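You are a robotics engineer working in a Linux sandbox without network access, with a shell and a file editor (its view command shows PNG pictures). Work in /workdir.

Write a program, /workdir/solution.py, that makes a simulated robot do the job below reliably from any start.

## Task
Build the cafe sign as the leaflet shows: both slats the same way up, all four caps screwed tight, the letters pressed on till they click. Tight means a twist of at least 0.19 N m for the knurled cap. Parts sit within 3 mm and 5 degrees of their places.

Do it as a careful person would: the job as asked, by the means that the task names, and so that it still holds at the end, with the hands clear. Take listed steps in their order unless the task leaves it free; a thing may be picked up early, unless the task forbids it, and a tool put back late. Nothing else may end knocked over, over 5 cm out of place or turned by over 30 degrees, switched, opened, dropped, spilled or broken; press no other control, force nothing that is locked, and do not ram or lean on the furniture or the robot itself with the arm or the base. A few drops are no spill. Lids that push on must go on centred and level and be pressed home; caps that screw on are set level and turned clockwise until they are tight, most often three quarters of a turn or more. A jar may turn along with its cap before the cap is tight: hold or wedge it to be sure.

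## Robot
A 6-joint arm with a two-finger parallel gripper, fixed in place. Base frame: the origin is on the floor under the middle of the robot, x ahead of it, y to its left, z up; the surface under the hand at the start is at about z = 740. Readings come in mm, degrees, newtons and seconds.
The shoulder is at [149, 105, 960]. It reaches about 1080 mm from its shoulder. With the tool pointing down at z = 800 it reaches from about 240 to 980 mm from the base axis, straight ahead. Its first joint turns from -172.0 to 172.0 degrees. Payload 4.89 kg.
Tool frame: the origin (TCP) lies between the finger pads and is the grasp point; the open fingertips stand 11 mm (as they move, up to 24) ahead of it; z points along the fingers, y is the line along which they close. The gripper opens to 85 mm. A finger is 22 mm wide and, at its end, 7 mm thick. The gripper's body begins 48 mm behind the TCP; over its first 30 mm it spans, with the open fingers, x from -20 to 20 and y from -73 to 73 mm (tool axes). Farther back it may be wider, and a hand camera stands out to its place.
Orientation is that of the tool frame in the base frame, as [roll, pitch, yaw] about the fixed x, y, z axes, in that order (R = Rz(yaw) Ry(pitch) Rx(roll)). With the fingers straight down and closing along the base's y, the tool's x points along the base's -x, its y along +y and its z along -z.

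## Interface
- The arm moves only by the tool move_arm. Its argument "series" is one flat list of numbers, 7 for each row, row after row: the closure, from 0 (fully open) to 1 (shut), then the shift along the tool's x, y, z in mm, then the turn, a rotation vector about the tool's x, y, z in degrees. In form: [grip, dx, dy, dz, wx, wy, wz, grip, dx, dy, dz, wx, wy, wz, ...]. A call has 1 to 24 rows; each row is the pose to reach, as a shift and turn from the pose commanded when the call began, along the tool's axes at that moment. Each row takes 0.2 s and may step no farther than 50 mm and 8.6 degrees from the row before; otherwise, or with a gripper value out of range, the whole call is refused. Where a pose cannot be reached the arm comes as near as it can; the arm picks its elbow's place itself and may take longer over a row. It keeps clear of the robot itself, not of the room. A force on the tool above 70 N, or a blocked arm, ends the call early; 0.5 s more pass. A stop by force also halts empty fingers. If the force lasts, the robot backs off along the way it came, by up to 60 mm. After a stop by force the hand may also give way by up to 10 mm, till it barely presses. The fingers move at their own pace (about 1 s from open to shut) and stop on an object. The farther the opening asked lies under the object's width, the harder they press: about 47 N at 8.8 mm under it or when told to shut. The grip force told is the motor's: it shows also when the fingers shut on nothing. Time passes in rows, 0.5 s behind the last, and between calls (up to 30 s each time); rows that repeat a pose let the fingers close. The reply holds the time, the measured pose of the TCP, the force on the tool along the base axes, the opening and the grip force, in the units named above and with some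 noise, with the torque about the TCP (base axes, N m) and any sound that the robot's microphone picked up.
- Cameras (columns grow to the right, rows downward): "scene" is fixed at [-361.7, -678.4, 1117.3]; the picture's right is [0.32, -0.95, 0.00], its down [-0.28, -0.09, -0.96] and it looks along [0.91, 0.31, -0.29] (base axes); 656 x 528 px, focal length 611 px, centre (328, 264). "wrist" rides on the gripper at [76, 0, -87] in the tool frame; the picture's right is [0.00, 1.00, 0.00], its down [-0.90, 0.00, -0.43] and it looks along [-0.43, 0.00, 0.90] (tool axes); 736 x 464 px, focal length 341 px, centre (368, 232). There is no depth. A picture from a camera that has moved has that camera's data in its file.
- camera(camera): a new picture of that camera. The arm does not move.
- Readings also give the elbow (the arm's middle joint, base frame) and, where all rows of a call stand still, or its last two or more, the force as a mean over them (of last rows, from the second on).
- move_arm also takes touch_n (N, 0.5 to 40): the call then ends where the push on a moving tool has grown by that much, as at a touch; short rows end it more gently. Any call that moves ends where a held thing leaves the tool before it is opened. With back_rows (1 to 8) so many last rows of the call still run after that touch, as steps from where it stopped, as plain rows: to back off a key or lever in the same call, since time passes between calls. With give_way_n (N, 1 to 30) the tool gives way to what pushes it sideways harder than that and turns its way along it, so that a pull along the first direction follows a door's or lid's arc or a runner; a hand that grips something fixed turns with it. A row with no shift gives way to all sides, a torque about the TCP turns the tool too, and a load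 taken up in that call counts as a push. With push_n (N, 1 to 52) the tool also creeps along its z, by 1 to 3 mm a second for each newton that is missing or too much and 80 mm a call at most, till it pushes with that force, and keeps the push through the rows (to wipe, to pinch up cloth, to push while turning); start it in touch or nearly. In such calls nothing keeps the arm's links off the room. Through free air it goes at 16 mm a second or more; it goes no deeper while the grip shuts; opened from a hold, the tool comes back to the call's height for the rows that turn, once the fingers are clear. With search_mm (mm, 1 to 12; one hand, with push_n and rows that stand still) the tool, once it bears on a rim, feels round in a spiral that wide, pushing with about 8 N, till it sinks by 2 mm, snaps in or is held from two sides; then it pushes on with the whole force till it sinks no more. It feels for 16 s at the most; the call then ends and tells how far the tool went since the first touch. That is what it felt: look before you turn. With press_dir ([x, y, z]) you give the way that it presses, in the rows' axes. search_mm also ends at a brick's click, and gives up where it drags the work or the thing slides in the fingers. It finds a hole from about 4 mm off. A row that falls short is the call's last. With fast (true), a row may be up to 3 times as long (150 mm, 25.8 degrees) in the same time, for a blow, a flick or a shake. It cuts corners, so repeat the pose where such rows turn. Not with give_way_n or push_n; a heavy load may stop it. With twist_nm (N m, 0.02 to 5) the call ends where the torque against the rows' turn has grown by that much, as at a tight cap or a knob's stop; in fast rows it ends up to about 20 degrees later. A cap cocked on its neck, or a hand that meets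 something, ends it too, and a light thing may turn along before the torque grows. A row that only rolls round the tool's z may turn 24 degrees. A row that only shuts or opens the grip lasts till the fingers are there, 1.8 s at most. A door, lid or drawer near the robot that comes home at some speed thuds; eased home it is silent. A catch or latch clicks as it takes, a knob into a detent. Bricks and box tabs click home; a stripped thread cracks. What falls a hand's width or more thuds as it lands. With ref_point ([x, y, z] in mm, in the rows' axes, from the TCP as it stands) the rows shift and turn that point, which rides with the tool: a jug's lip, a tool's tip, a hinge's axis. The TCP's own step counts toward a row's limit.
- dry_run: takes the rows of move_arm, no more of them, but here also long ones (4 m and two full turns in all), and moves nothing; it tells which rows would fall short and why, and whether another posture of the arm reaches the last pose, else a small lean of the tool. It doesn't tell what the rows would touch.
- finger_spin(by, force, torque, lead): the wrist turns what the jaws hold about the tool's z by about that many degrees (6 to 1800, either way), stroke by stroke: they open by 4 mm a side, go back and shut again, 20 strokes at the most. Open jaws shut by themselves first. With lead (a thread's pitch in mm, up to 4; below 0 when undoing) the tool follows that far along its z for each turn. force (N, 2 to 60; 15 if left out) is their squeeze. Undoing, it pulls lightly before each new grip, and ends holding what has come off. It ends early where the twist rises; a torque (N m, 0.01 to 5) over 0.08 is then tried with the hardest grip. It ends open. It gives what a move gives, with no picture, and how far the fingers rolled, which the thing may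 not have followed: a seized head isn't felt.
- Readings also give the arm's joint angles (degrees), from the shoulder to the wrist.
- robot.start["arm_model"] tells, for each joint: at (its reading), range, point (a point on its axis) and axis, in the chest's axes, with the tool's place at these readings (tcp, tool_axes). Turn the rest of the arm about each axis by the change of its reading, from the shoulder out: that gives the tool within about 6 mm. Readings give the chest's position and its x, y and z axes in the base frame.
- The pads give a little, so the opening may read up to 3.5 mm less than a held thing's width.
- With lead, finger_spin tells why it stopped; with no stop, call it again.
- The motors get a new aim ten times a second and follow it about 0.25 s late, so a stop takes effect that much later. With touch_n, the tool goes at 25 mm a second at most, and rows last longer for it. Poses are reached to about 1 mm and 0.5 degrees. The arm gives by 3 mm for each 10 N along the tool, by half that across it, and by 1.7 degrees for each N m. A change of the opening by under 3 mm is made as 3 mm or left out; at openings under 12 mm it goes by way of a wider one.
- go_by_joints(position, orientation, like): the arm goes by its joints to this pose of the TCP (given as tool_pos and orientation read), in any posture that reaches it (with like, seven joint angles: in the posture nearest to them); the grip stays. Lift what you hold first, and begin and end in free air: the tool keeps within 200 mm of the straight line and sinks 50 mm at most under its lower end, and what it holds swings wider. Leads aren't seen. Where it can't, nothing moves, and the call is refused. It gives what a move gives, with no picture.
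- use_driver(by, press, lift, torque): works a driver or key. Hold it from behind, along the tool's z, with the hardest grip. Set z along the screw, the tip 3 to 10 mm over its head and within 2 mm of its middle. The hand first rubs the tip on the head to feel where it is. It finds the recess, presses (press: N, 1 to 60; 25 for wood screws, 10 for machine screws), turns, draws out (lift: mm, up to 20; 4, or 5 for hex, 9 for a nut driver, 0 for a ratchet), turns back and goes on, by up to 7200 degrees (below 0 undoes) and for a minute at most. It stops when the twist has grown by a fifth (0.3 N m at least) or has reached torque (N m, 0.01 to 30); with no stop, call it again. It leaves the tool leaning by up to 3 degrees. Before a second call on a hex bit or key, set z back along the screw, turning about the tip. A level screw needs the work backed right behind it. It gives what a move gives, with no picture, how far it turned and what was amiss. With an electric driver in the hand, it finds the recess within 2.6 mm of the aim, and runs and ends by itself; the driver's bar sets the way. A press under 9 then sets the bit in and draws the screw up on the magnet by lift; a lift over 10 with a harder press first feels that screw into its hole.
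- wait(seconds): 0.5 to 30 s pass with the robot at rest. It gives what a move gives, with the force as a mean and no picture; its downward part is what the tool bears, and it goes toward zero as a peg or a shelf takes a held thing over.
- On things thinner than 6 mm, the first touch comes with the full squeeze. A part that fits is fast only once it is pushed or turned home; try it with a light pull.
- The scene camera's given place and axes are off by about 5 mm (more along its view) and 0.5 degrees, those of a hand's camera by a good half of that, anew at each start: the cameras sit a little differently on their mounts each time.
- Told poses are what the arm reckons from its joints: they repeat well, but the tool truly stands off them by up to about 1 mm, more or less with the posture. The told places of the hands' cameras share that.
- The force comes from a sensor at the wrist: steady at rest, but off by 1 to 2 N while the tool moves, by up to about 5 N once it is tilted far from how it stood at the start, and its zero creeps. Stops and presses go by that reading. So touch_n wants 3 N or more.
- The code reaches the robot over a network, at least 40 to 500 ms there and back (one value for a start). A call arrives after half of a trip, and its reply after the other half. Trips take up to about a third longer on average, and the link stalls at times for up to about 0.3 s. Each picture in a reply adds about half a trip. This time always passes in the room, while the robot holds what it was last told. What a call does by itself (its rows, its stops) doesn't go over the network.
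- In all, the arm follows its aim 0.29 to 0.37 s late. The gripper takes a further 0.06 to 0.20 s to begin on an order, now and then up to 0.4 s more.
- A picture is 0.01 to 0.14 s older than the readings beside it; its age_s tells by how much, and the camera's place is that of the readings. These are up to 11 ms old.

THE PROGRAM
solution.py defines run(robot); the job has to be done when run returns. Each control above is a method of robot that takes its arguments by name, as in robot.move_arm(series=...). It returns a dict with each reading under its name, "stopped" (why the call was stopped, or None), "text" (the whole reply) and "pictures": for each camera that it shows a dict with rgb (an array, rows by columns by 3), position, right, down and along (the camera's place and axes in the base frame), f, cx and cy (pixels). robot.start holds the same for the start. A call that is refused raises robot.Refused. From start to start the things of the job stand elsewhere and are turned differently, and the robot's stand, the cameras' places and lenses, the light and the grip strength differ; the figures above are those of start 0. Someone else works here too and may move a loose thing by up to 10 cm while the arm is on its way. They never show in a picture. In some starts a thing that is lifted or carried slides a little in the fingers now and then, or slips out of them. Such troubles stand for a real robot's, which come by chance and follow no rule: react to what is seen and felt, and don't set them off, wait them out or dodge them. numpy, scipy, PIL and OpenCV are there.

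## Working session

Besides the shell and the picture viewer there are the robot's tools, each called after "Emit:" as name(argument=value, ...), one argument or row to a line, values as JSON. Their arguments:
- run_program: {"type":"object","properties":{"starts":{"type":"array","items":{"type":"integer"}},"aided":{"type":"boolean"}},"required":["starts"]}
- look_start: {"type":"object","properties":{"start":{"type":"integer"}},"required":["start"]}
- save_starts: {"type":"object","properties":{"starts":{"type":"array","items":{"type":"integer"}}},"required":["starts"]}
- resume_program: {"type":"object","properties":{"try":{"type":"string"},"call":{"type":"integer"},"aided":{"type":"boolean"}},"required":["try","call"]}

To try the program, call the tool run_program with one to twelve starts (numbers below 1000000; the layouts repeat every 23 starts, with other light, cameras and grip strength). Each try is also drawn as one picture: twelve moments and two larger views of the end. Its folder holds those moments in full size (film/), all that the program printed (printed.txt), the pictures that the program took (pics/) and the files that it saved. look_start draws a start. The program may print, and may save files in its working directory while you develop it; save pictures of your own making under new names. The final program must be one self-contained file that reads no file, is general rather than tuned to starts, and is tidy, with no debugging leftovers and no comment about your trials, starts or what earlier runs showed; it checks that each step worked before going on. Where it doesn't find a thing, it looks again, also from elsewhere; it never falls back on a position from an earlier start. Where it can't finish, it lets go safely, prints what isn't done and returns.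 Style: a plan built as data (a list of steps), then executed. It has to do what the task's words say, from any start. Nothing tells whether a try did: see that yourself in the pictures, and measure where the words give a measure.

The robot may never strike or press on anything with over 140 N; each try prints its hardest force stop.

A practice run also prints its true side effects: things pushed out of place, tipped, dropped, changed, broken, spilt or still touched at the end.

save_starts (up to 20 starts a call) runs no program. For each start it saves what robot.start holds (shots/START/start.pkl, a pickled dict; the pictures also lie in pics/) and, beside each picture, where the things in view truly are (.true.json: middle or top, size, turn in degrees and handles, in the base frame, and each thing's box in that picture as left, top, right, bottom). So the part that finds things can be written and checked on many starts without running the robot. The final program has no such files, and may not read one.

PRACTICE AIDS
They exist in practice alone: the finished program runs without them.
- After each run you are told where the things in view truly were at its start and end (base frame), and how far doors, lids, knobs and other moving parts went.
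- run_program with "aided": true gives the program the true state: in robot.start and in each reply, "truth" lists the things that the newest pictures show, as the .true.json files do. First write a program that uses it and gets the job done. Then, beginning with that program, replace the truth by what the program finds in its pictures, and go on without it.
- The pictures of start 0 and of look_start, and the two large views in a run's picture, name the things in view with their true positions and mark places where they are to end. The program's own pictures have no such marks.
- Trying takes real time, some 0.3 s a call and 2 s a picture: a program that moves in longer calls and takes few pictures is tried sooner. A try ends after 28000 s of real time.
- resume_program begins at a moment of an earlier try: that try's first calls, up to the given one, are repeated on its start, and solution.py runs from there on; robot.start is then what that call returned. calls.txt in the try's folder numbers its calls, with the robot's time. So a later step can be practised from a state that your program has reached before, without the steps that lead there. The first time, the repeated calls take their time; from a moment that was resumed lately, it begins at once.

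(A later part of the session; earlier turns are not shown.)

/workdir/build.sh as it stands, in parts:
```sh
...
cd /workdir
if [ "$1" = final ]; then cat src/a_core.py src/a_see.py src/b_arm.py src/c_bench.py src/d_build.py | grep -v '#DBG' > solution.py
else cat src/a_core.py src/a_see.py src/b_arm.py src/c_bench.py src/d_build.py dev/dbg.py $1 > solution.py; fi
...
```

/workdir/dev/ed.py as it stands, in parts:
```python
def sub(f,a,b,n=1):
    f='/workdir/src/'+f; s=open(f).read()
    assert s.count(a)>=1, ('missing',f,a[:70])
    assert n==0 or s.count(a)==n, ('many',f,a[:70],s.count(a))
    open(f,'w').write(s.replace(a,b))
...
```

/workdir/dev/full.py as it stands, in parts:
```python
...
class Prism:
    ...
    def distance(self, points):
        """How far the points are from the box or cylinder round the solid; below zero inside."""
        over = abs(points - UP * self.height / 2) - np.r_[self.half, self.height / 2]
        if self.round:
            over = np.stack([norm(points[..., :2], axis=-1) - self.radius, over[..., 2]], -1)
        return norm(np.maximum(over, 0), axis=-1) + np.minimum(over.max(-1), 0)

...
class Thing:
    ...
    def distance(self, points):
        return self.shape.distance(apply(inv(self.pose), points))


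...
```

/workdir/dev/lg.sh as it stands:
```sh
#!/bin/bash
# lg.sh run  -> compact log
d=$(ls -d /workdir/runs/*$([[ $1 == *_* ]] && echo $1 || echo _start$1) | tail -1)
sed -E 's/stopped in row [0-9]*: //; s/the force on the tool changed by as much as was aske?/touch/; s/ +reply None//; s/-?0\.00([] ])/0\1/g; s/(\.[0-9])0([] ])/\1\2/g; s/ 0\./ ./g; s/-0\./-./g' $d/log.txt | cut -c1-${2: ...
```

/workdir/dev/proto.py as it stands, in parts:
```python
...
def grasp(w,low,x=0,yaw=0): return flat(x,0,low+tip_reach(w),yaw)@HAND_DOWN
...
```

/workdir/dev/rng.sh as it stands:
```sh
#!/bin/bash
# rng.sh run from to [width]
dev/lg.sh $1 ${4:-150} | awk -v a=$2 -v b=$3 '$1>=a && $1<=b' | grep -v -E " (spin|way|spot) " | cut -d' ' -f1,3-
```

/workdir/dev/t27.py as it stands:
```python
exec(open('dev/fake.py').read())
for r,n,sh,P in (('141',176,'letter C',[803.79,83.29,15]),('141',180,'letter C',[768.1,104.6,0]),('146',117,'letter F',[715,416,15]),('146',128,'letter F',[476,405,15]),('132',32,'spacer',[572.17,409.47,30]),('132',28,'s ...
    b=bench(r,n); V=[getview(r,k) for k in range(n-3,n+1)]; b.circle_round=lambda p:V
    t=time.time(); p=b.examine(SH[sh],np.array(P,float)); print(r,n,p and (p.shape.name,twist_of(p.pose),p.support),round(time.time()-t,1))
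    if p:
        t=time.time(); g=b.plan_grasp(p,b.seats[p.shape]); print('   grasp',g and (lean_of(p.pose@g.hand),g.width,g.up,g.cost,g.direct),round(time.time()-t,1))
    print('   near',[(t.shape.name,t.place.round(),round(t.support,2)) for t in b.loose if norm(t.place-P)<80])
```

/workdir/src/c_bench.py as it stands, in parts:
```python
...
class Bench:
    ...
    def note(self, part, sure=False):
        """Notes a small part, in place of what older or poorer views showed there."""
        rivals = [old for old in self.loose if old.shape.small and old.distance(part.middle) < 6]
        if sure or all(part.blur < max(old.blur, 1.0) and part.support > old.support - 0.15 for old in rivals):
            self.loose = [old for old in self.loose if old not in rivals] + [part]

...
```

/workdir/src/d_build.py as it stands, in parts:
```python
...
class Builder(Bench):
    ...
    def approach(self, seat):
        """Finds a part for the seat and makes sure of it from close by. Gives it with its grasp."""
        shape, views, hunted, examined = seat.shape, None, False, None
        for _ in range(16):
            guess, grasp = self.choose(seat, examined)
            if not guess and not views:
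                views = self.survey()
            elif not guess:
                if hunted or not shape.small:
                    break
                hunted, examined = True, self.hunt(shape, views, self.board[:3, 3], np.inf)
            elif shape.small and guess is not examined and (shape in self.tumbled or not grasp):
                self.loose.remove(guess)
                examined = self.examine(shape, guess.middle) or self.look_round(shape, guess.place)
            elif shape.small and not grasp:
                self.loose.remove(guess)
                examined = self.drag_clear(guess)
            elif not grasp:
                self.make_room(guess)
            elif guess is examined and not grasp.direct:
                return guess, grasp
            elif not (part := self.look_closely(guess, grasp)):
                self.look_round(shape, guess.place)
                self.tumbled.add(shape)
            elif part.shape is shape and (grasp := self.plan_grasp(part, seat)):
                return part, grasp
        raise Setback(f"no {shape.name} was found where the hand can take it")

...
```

```bash
cd /workdir && cat > /tmp/e.py <<'EOF'
exec(open('/workdir/dev/ed.py').read())
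sub('c_bench.py','''        rivals = [old for old in self.loose if old.shape.small and old.distance(part.middle) < 6]
''','''        rivals = [old for old in self.loose if old.shape.small
                  and old.distance(part.middle) < (1 if sure and old.shape is not part.shape else 6)]
''')
sub('d_build.py','elif guess is examined and not grasp.direct:','elif guess is examined:')
EOF
export OMP_NUM_THREADS=1 OPENBLAS_NUM_THREADS=1; python3 /tmp/e.py && ./build.sh dev/stress.py && python3 dev/t27.py | grep -v -E "^0 " | cut -c1-160 | head -3
```

```text
1872 solution.py
141 176 ('letter C', array([ 801.51,   83.03,    0.  ,   -0.  ,   -0.  , -159.  ]), np.float64(0.9339622641509434)) 3.9
   grasp (np.float64(0.0), 40, array([0., 0., 1.]), np.float64(33.22751669469916), np.True_) 0.0
   near [('letter E', array([772.,  77.,   0.]), np.float64(0.85)), ('letter C', array([802.,  83.,   0.]), np.float64(0.93))]
```

Emit:
run_program(
  starts=[141,146,132,152,154,156,157,160],
  aided=true,
)

```text
start 141: the program ran to its end; ended at 2280 s after 1056 calls; force stops 0; side effects: none; picture: runs/029_start141/film.png
truly, at the start (base frame, mm): sign backboard middle [639.0, 97.0, 766.0], turned -95.0 degrees; sign spacer middle [812.0, -53.0, 750.0], turned -131.0 degrees; sign spacer middle [498.0, -82.0, 750.0], turned -5.0 degrees; sign spacer middle [543.0, -260.0, 750.0], turned 168.0 degrees; sign spacer middle [713.0, -209.0, 750.0], turned -73.0 degrees; teal arrow slat middle [700.0, 444.0, 758.0], turned 2.0 degrees; white letter slat middle [707.0, 361.0, 761.0], turned 4.0 degrees; knurled cap middle [518.0, -392.0, 748.0], turned 133.0 degrees; knurled cap middle [428.0, -125.0, 748.0], turned -53.0 degrees; knurled cap middle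 [936.0, -135.0, 748.0], turned 90.0 degrees; knurled cap middle [568.0, -319.0, 748.0], turned -130.0 degrees; raised f letter middle [627.0, -397.0, 747.0], turned -176.0 degrees; raised e letter middle [780.0, 78.0, 747.0], turned 54.0 degrees; raised c letter middle [855.0, 42.0, 747.0], turned -153.0 degrees; raised a letter middle [819.0, -249.0, 747.0], turned 93.0 degrees
truly, at the end (base frame, mm): sign backboard middle [638.0, 96.0, 766.0], turned -94.0 degrees; sign spacer middle [668.0, -42.0, 768.0], turned -110.0 degrees; sign spacer middle [588.0, -36.0, 768.0], turned -42.0 degrees; teal arrow slat middle [599.0, 99.0, 780.0], turned -95.0 degrees; white letter slat middle [678.0, 93.0, 783.0], turned -94.0 degrees; knurled cap middle [668.0, -42.0, 791.0], turned -150.0 degrees; knurled cap middle [689.0, 227.0, 791.0], turned 23.0 degrees; knurled cap middle [588.0, -36.0, 791.0], turned 77.0 degrees; knurled cap middle [609.0, 234.0, 791.0], turned -58.0 degrees; raised f letter middle [677.0, 68.0, 790.0], turned -94.0 degrees; raised e letter middle [673.0, 18.0, 791.0], turned -94.0 degrees; raised c letter middle [684.0, 168.0, 790.0], turned -94.0 degrees; raised a letter middle [680.0, 118.0, 790.0], turned -94.0 degrees
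[102] Setback: test drop spacer
[279] Setback: test drop cap
[527] Setback: test drop cap
[679] Setback: test drop cap
[813] Setback: test drop letter A
[901] Setback: test drop letter F
[960] Setback: test drop letter E
[1056] The sign is built.

start 146: the program ran to its end; ended at 1865 s after 886 calls; force stops 0; side effects: none; picture: runs/029_start146/film.png
truly, at the start (base frame, mm): sign backboard middle [549.0, 552.0, 766.0], turned -46.0 degrees; sign spacer middle [890.0, 408.0, 750.0], turned -101.0 degrees; sign spacer middle [736.0, 232.0, 750.0], turned -76.0 degrees; sign spacer middle [936.0, 254.0, 750.0], turned -167.0 degrees; sign spacer middle [524.0, 306.0, 750.0], turned 42.0 degrees; teal arrow slat middle [318.0, 813.0, 758.0], turned 45.0 degrees; white letter slat middle [390.0, 780.0, 761.0], turned 48.0 degrees; knurled cap middle [762.0, 428.0, 748.0], turned 137.0 degrees; knurled cap middle [666.0, 231.0, 748.0], turned -112.0 degrees; knurled cap middle [822.0, 274.0, 748.0], turned 21.0 degrees; knurled cap middle [758.0, 192.0, 748.0], turned 122.0 degrees; raised f letter middle [811.0, 387.0, 747.0], turned -170.0 degrees; raised e letter middle [475.0, 405.0, 747.0], turned -122.0 degrees; raised c letter middle [654.0, 626.0, 747.0], turned 134.0 degrees; raised a letter middle [474.0, 276.0, 747.0], turned -18.0 degrees
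truly, at the end (base frame, mm): sign backboard middle [548.0, 551.0, 766.0], turned -46.0 degrees; sign spacer middle [426.0, 620.0, 768.0], turned -78.0 degrees; sign spacer middle [670.0, 480.0, 768.0], turned 13.0 degrees; sign spacer middle [612.0, 426.0, 768.0], turned -131.0 degrees; sign spacer middle [484.0, 676.0, 768.0], turned -26.0 degrees; teal arrow slat middle [519.0, 524.0, 780.0], turned -46.0 degrees; white letter slat middle [577.0, 578.0, 783.0], turned -46.0 degrees; knurled cap middle [484.0, 676.0, 791.0], turned 30.0 degrees; knurled cap middle [612.0, 426.0, 791.0], turned -91.0 degrees; knurled cap middle [670.0, 481.0, 791.0], turned 98.0 degrees; knurled cap middle [426.0, 621.0, 791.0], turned 167.0 degrees; raised f letter middle [594.0, 560.0, 791.0], turned -47.0 degrees; raised e letter middle [628.0, 524.0, 791.0], turned -46.0 degrees; raised c letter middle [525.0, 633.0, 790.0], turned -46.0 degrees; raised a letter middle [559.0, 597.0, 790.0], turned -46.0 degrees
[60] Setback: the fingers did not get the spacer
[96] Setback: test drop spacer
[201] Setback: test drop spacer
[554] Setback: test drop cap
[646] Setback: test drop letter C
[743] Setback: test drop letter F
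[886] The sign is built.

start 132: the program ran to its end; ended at 2461 s after 1054 calls; force stops 3, the hardest at 100 N; side effects: none; picture: runs/029_start132/film.png
truly, at the start (base frame, mm): sign backboard middle [509.0, 526.0, 766.0], turned -41.0 degrees; sign spacer middle [514.0, 161.0, 750.0], turned -70.0 degrees; sign spacer middle [608.0, 123.0, 750.0], turned -119.0 degrees; sign spacer middle [687.0, 346.0, 750.0], turned 20.0 degrees; sign spacer middle [622.0, 289.0, 750.0], turned -19.0 degrees; teal arrow slat middle [315.0, 810.0, 758.0], turned 41.0 degrees; white letter slat middle [402.0, 764.0, 761.0], turned 45.0 degrees; knurled cap middle [793.0, 204.0, 748.0], turned -120.0 degrees; knurled cap middle [726.0, 314.0, 748.0], turned 158.0 degrees; knurled cap middle [548.0, 201.0, 748.0], turned 129.0 degrees; knurled cap middle [914.0, 306.0, 748.0], turned 44.0 degrees; raised f letter middle [720.0, 524.0, 747.0], turned 6.0 degrees; raised e letter middle [804.0, 509.0, 747.0], turned 147.0 degrees; raised c letter middle [604.0, 670.0, 747.0], turned -27.0 degrees; raised a letter middle [903.0, 435.0, 747.0], turned -88.0 degrees
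truly, at the end (base frame, mm): sign backboard middle [576.0, 429.0, 766.0], turned -63.0 degrees; sign spacer middle [603.0, 290.0, 768.0], turned -24.0 degrees; sign spacer middle [673.0, 326.0, 768.0], turned 68.0 degrees; teal arrow slat middle [539.0, 411.0, 780.0], turned -63.0 degrees; white letter slat middle [612.0, 446.0, 783.0], turned -63.0 degrees; knurled cap middle [550.0, 567.0, 791.0], turned 146.0 degrees; knurled cap middle [521.0, 545.0, 770.0], turned 123.0 degrees; knurled cap middle [673.0, 327.0, 791.0], turned 126.0 degrees; knurled cap middle [479.0, 530.0, 791.0], turned -68.0 degrees; raised f letter middle [720.0, 524.0, 747.0], turned 6.0 degrees; raised e letter middle [804.0, 509.0, 747.0], turned 147.0 degrees; raised c letter middle [604.0, 670.0, 747.0], turned -27.0 degrees; raised a letter middle [903.0, 435.0, 747.0], turned -88.0 degrees
[63] Setback: test drop spacer
[238] Setback: test drop spacer
[308] Setback: test drop cap
[540] Setback: test drop cap
[821] Setback: the arm was stopped on its way (stopped in row 5: the held thing left the tool; t
[871] Setback: the arm was stopped on its way (out of reach)
[873] Setback: the arm was stopped on its way (stopped in row 5: the force on the tool passed it
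[875] Setback: the arm was stopped on its way (stopped in row 6: the force on the tool passed it
[877] Setback: the arm was stopped on its way (stopped in row 6: the force on the tool passed it
[987] Setback: test drop cap
[1033] Setback: the fingers met something beside the cap
[1050] Setback: the fingers met something beside the cap
[1054] Not done: set a cap on the lower right stud; screw the lower right cap tight; set the lett

start 152: the program ran to its end; ended at 2288 s after 1082 calls; force stops 0; side effects: none; picture: runs/029_start152/film.png
truly, at the start (base frame, mm): sign backboard middle [527.0, 607.0, 766.0], turned -61.0 degrees; sign spacer middle [855.0, 318.0, 750.0], turned 156.0 degrees; sign spacer middle [757.0, 195.0, 750.0], turned 162.0 degrees; sign spacer middle [699.0, 406.0, 750.0], turned 170.0 degrees; sign spacer middle [737.0, 502.0, 750.0], turned -73.0 degrees; teal arrow slat middle [281.0, 844.0, 758.0], turned 46.0 degrees; white letter slat middle [323.0, 771.0, 761.0], turned 41.0 degrees; knurled cap middle [341.0, 507.0, 748.0], turned -71.0 degrees; knurled cap middle [484.0, 289.0, 748.0], turned -153.0 degrees; knurled cap middle [806.0, 548.0, 748.0], turned -61.0 degrees; knurled cap middle [710.0, 267.0, 748.0], turned 24.0 degrees; raised f letter middle [638.0, 297.0, 747.0], turned -73.0 degrees; raised e letter middle [924.0, 442.0, 747.0], turned -157.0 degrees; raised c letter middle [432.0, 403.0, 747.0], turned -7.0 degrees; raised a letter middle [760.0, 349.0, 747.0], turned -52.0 degrees
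truly, at the end (base frame, mm): sign backboard middle [526.0, 605.0, 766.0], turned -62.0 degrees; sign spacer middle [555.0, 468.0, 768.0], turned 175.0 degrees; sign spacer middle [426.0, 705.0, 768.0], turned -172.0 degrees; sign spacer middle [496.0, 743.0, 768.0], turned 134.0 degrees; sign spacer middle [625.0, 505.0, 768.0], turned -37.0 degrees; teal arrow slat middle [490.0, 586.0, 780.0], turned -61.0 degrees; white letter slat middle [561.0, 624.0, 783.0], turned -61.0 degrees; knurled cap middle [625.0, 506.0, 791.0], turned -134.0 degrees; knurled cap middle [496.0, 743.0, 791.0], turned 162.0 degrees; knurled cap middle [555.0, 467.0, 791.0], turned -174.0 degrees; knurled cap middle [426.0, 705.0, 791.0], turned 34.0 degrees; raised f letter middle [573.0, 602.0, 790.0], turned -61.0 degrees; raised e letter middle [597.0, 558.0, 790.0], turned -61.0 degrees; raised c letter middle [525.0, 689.0, 791.0], turned -61.0 degrees; raised a letter middle [549.0, 646.0, 790.0], turned -61.0 degrees
[82] Setback: test drop spacer
[210] Setback: test drop cap
[584] Setback: the arm was stopped on its way (stopped in row 5: the held thing left the tool; t
[752] Setback: test drop letter C
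[812] Setback: test drop letter A
[961] Setback: test drop letter E
[1082] The sign is built.

start 154: the program ran to its end; ended at 1963 s after 989 calls; force stops 0; side effects: none; picture: runs/029_start154/film.png
truly, at the start (base frame, mm): sign backboard middle [395.0, 541.0, 766.0], turned 124.0 degrees; sign spacer middle [611.0, 583.0, 750.0], turned -150.0 degrees; sign spacer middle [570.0, 329.0, 750.0], turned -142.0 degrees; sign spacer middle [631.0, 251.0, 750.0], turned 104.0 degrees; sign spacer middle [455.0, 175.0, 750.0], turned -69.0 degrees; teal arrow slat middle [177.0, 813.0, 758.0], turned 45.0 degrees; white letter slat middle [209.0, 740.0, 761.0], turned 46.0 degrees; knurled cap middle [583.0, 185.0, 748.0], turned -112.0 degrees; knurled cap middle [356.0, 321.0, 748.0], turned -14.0 degrees; knurled cap middle [706.0, 557.0, 748.0], turned -150.0 degrees; knurled cap middle [691.0, 236.0, 748.0], turned 77.0 degrees; raised f letter middle [536.0, 230.0, 747.0], turned 106.0 degrees; raised e letter middle [721.0, 349.0, 747.0], turned -100.0 degrees; raised c letter middle [764.0, 261.0, 747.0], turned 159.0 degrees; raised a letter middle [729.0, 457.0, 747.0], turned 82.0 degrees
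truly, at the end (base frame, mm): sign backboard middle [396.0, 541.0, 766.0], turned 124.0 degrees; sign spacer middle [287.0, 631.0, 768.0], turned -158.0 degrees; sign spacer middle [354.0, 675.0, 768.0], turned -167.0 degrees; teal arrow slat middle [362.0, 519.0, 780.0], turned -56.0 degrees; white letter slat middle [429.0, 563.0, 783.0], turned -56.0 degrees; knurled cap middle [504.0, 451.0, 791.0], turned -125.0 degrees; knurled cap middle [438.0, 406.0, 791.0], turned -50.0 degrees; knurled cap middle [287.0, 630.0, 791.0], turned -173.0 degrees; knurled cap middle [354.0, 675.0, 791.0], turned -127.0 degrees; raised f letter middle [442.0, 543.0, 790.0], turned -56.0 degrees; raised e letter middle [470.0, 501.0, 790.0], turned -56.0 degrees; raised c letter middle [387.0, 626.0, 790.0], turned -56.0 degrees; raised a letter middle [415.0, 584.0, 790.0], turned -56.0 degrees
[80] Setback: test drop spacer
[297] Setback: test drop cap
[496] Setback: test drop cap
[659] Setback: test drop letter C
[773] Setback: test drop letter A
[856] Setback: test drop letter F
[916] Setback: test drop letter E
[989] The sign is built.

start 156: the program ran to its end; ended at 2493 s after 1099 calls; force stops 0; side effects: none; picture: runs/029_start156/film.png
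truly, at the start (base frame, mm): sign backboard middle [369.0, 511.0, 766.0], turned 30.0 degrees; sign spacer middle [686.0, 445.0, 750.0], turned 72.0 degrees; sign spacer middle [840.0, 588.0, 750.0], turned -76.0 degrees; sign spacer middle [627.0, 177.0, 750.0], turned -173.0 degrees; sign spacer middle [646.0, 647.0, 750.0], turned -169.0 degrees; teal arrow slat middle [247.0, 884.0, 758.0], turned 45.0 degrees; white letter slat middle [313.0, 828.0, 761.0], turned 49.0 degrees; knurled cap middle [767.0, 396.0, 748.0], turned 113.0 degrees; knurled cap middle [550.0, 376.0, 748.0], turned 113.0 degrees; knurled cap middle [649.0, 499.0, 748.0], turned 42.0 degrees; knurled cap middle [784.0, 278.0, 748.0], turned 11.0 degrees; raised f letter middle [596.0, 613.0, 747.0], turned 3.0 degrees; raised e letter middle [685.0, 241.0, 747.0], turned 53.0 degrees; raised c letter middle [699.0, 594.0, 747.0], turned 137.0 degrees; raised a letter middle [439.0, 778.0, 747.0], turned -69.0 degrees
truly, at the end (base frame, mm): sign backboard middle [369.0, 510.0, 766.0], turned 30.0 degrees; sign spacer middle [273.0, 408.0, 768.0], turned 125.0 degrees; sign spacer middle [506.0, 544.0, 768.0], turned -32.0 degrees; sign spacer middle [465.0, 613.0, 768.0], turned 170.0 degrees; teal arrow slat middle [389.0, 476.0, 780.0], turned 30.0 degrees; white letter slat middle [348.0, 545.0, 783.0], turned 30.0 degrees; knurled cap middle [232.0, 477.0, 791.0], turned 80.0 degrees; knurled cap middle [272.0, 408.0, 791.0], turned 162.0 degrees; knurled cap middle [465.0, 613.0, 791.0], turned -12.0 degrees; knurled cap middle [506.0, 544.0, 791.0], turned 78.0 degrees; raised f letter middle [369.0, 558.0, 790.0], turned 30.0 degrees; raised e letter middle [413.0,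 583.0, 790.0], turned 30.0 degrees; raised c letter middle [283.0, 507.0, 790.0], turned 30.0 degrees; raised a letter middle [326.0, 532.0, 790.0], turned 30.0 degrees
[61] Setback: test drop spacer
[196] Setback: the fingers did not get the spacer
[370] Setback: test drop cap
[602] Setback: test drop cap
[694] Setback: test drop letter C
[839] Setback: test drop letter A
[1003] Setback: test drop letter E
[1099] The sign is built.

start 157: the program ran to its end; ended at 2278 s after 1197 calls; force stops 0; side effects: none; picture: runs/029_start157/film.png
truly, at the start (base frame, mm): sign backboard middle [390.0, 511.0, 766.0], turned -132.0 degrees; sign spacer middle [696.0, 588.0, 750.0], turned 103.0 degrees; sign spacer middle [666.0, 328.0, 750.0], turned -119.0 degrees; sign spacer middle [622.0, 377.0, 750.0], turned -156.0 degrees; sign spacer middle [943.0, 566.0, 750.0], turned -127.0 degrees; teal arrow slat middle [340.0, 824.0, 758.0], turned 46.0 degrees; white letter slat middle [388.0, 747.0, 761.0], turned 42.0 degrees; knurled cap middle [810.0, 131.0, 748.0], turned 177.0 degrees; knurled cap middle [609.0, 247.0, 748.0], turned 30.0 degrees; knurled cap middle [737.0, 338.0, 748.0], turned 137.0 degrees; knurled cap middle [639.0, 424.0, 748.0], turned 30.0 degrees; raised f letter middle [586.0, 334.0, 747.0], turned -118.0 degrees; raised e letter middle [740.0, 420.0, 747.0], turned 154.0 degrees; raised c letter middle [607.0, 700.0, 747.0], turned 11.0 degrees; raised a letter middle [789.0, 527.0, 747.0], turned 6.0 degrees
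truly, at the end (base frame, mm): sign backboard middle [391.0, 509.0, 766.0], turned -132.0 degrees; sign spacer middle [270.0, 436.0, 768.0], turned 119.0 degrees; sign spacer middle [451.0, 636.0, 768.0], turned -156.0 degrees; sign spacer middle [330.0, 383.0, 768.0], turned -128.0 degrees; sign spacer middle [511.0, 582.0, 768.0], turned -63.0 degrees; teal arrow slat middle [420.0, 482.0, 780.0], turned 48.0 degrees; white letter slat middle [360.0, 536.0, 783.0], turned 48.0 degrees; knurled cap middle [511.0, 582.0, 791.0], turned -109.0 degrees; knurled cap middle [329.0, 382.0, 791.0], turned 41.0 degrees; knurled cap middle [452.0, 636.0, 791.0], turned 62.0 degrees; knurled cap middle [270.0, 436.0, 791.0], turned 35.0 degrees; raised f letter middle [498.0, 443.0, 747.0], turned -179.0 degrees; raised e letter middle [740.0, 420.0, 747.0], turned 154.0 degrees; raised c letter middle [310.0, 480.0, 791.0], turned 47.0 degrees; raised a letter middle [343.0, 517.0, 790.0], turned 48.0 degrees
[81] Setback: test drop spacer
[522] Setback: test drop letter C
[580] Setback: test drop letter F
[632] Setback: the fingers did not get the letter F
[887] Setback: the letter F can't be held the way that its seat needs
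[1039] Setback: the letter F can't be held the way that its seat needs
[1193] Setback: the letter F can't be held the way that its seat needs
[1197] Not done: set the letter F on its pins; press the letter F till it clicks; set the letter

start 160: the program ran to its end; ended at 2169 s after 1040 calls; force stops 0; side effects: none; picture: runs/029_start160/film.png
truly, at the start (base frame, mm): sign backboard middle [467.0, 608.0, 766.0], turned -45.0 degrees; sign spacer middle [373.0, 515.0, 750.0], turned 52.0 degrees; sign spacer middle [692.0, 223.0, 750.0], turned 62.0 degrees; sign spacer middle [516.0, 726.0, 750.0], turned 162.0 degrees; sign spacer middle [644.0, 498.0, 750.0], turned 115.0 degrees; teal arrow slat middle [247.0, 884.0, 758.0], turned 45.0 degrees; white letter slat middle [301.0, 842.0, 761.0], turned 45.0 degrees; knurled cap middle [705.0, 542.0, 748.0], turned 131.0 degrees; knurled cap middle [711.0, 96.0, 748.0], turned 16.0 degrees; knurled cap middle [794.0, 414.0, 748.0], turned 150.0 degrees; knurled cap middle [709.0, 379.0, 748.0], turned 116.0 degrees; raised f letter middle [595.0, 398.0, 747.0], turned 37.0 degrees; raised e letter middle [667.0, 314.0, 747.0], turned 111.0 degrees; raised c letter middle [772.0, 586.0, 747.0], turned -18.0 degrees; raised a letter middle [600.0, 705.0, 747.0], turned -13.0 degrees
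truly, at the end (base frame, mm): sign backboard middle [466.0, 606.0, 766.0], turned -46.0 degrees; sign spacer middle [343.0, 675.0, 768.0], turned 155.0 degrees; sign spacer middle [400.0, 731.0, 768.0], turned 111.0 degrees; teal arrow slat middle [437.0, 578.0, 780.0], turned -46.0 degrees; white letter slat middle [495.0, 633.0, 783.0], turned -46.0 degrees; knurled cap middle [343.0, 675.0, 791.0], turned 174.0 degrees; knurled cap middle [400.0, 731.0, 791.0], turned 114.0 degrees; knurled cap middle [531.0, 481.0, 791.0], turned 161.0 degrees; knurled cap middle [588.0, 537.0, 791.0], turned 176.0 degrees; raised f letter middle [512.0, 615.0, 791.0], turned -46.0 degrees; raised e letter middle [547.0, 579.0, 791.0], turned -46.0 degrees; raised c letter middle [443.0, 688.0, 791.0], turned -46.0 degrees; raised a letter middle [478.0, 651.0, 791.0], turned -46.0 degrees
[82] Setback: test drop spacer
[189] Setback: test drop spacer
[269] Setback: test drop cap
[483] Setback: the arm was stopped on its way (stopped in row 6: the held thing left the tool; t
[655] Setback: test drop letter C
[722] Setback: test drop letter A
[804] Setback: the arm was stopped on its way (stopped in row 4: the held thing left the tool; t
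[880] Setback: test drop letter F
[1040] The sign is built.
```

```bash
cd /workdir; dev/rng.sh 132 821 882 210 | grep -v -E "spot|leaflet|STEP" | sed -E 's/the force on the tool[^[]*/FORCE /; s/the held thing[^[]*/LEFT /'; dev/rng.sh 132 987 1054 140 | grep -E "examine|touch|gripped|drag"; echo; dev/rng.sh 157 580 800 125 | grep -E "examine|gripped|set down|!!|drag" | head -22
```

```text
821 p198 LEFT [650.8 349.0 839.1] [-.2 .9 -.6] [-.14 -.03 -.05] 13.10
839 p203  examine cap [531.97 331.61 15.0] None
852 p207  examine cap [651.0 349.0 0] [[610.6 394.08 51.21] [-.01 -.01 1.0] .93]
865 p211  examine cap [610.6 394.08 51.21] [[610.58 394.05 51.61] [0.01 -.01 1.0] .96]
870 p212  gripped 7.45 24.8 42.2 [0.16 .36 -.11] 1.0 [280.87 26.64]
871 p212    short [675.1 326.4 67.84] [672.44 327.16 44.22] [260.89 3.28] [16.7 37.9 0 94.1 139.7 89.6 -3.2]
873 p212 FORCE [671.4 327.4 807.9] [-.7 -2.2 -4.5] [-.04 .02 -.08] 24.40
875 p212 FORCE [673.9 327.1 807.8] [-.3 -1.2 -6.9] [-.03 .04 .15] 24.40
877 p212 FORCE [673.9 327.2 807.8] [-.6 .7 -6.9] [-.17 .14 -.01] 24.40
1005 p248  examine cap [535.85 407.2 30] None
1018 p252  examine cap [478.84 518.44 30] [[519.53 546.71 30.56] [1.0 0 .02] .77]
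1031 p256  examine cap [519.53 546.71 30.56] [[518.61 547.53 31.21] [1.0 0 .01] .73]
1033 p256 touch [515.3 548.2 800.8] [0.5 0 1.5] [-.08 -.02 -.05] 34.70
1048 p260  examine cap [518.61 547.53 31.21] [[520.43 545.67 30.39] [1.0 0 0] .78]
1050 p260 touch [523.8 541.5 811.9] [-1.0 .4 .6] [-.05 -.11 -.1] 34.70

580 p108 !! Setback: test drop letter F
598 p113  examine letter F [424.47 478.37 30] [[446.53 483.79 50.36] [0 0 1.0] .98]
611 p117  examine letter F [446.53 483.79 50.36] [[446.46 483.73 50.18] [-.01 0 1.0] 1.0]
611 p117 forced drag
614 p117  drag [446.46 483.73 50.18] [24.75 -24.75 0] [470.8 459.0 80.11] [0.1 -.2 .6]
627 p121  examine letter F [471.21 458.98 50.18] [[464.06 463.9 30.69] [-.55 .59 .6] .83]
632 p122  gripped 33.67 20.5 0 [-.21 .14 .38] 1.0 [181.51 77.25]
632 p122 !! Setback: the fingers did not get the letter F
648 p126  examine letter F [464.06 463.9 30.69] [[473.42 454.12 15.04] [-.42 .91 0] .83]
651 p126  drag [473.42 454.12 15.04] [24.75 -24.75 0] [479.8 448.5 61.81] [-.9 -.2 2.9]
664 p130  examine letter F [498.16 429.37 15.04] [[474.16 453.04 14.88] [-.45 .89 0] 1.06]
667 p130  drag [474.16 453.04 14.88] [24.75 -24.75 0] [482.4 445.7 62.61] [-1.6 .1 2.8]
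680 p134  examine letter F [498.91 428.29 14.88] [[473.88 452.13 14.82] [-.44 .9 .01] 1.03]
683 p134  drag [473.88 452.13 14.82] [24.75 -24.75 0] [482.1 444.0 62.91] [-.8 -.2 3.1]
696 p138  examine letter F [498.63 427.38 14.82] [[473.43 451.88 15.04] [-.42 .91 0] .86]
699 p138  drag [473.43 451.88 15.04] [24.75 -24.75 0] [479.5 445.9 61.91] [-1.7 .3 3.9]
712 p142  examine letter F [498.18 427.13 15.04] [[473.87 450.6 14.75] [-.43 .9 0] .9]
715 p142  drag [473.87 450.6 14.75] [24.75 -24.75 0] [481.0 443.1 62.11] [-1.3 .1 3.4]
728 p146  examine letter F [498.62 425.85 14.75] [[474.38 449.49 14.74] [-.43 .9 .01] .97]
731 p146  drag [474.38 449.49 14.74] [17.5 -30.31 0] [491.3 419.8 64.01] [-1.1 1.2 5.9]
744 p150  examine letter F [491.88 419.18 14.74] [[497.85 439.22 7.38] [-.01 0 -1.0] 1.13]
750 p151  gripped .39 40 39.3 [-.04 .22 -.05] 1.0 [305.84 -34.0]
```

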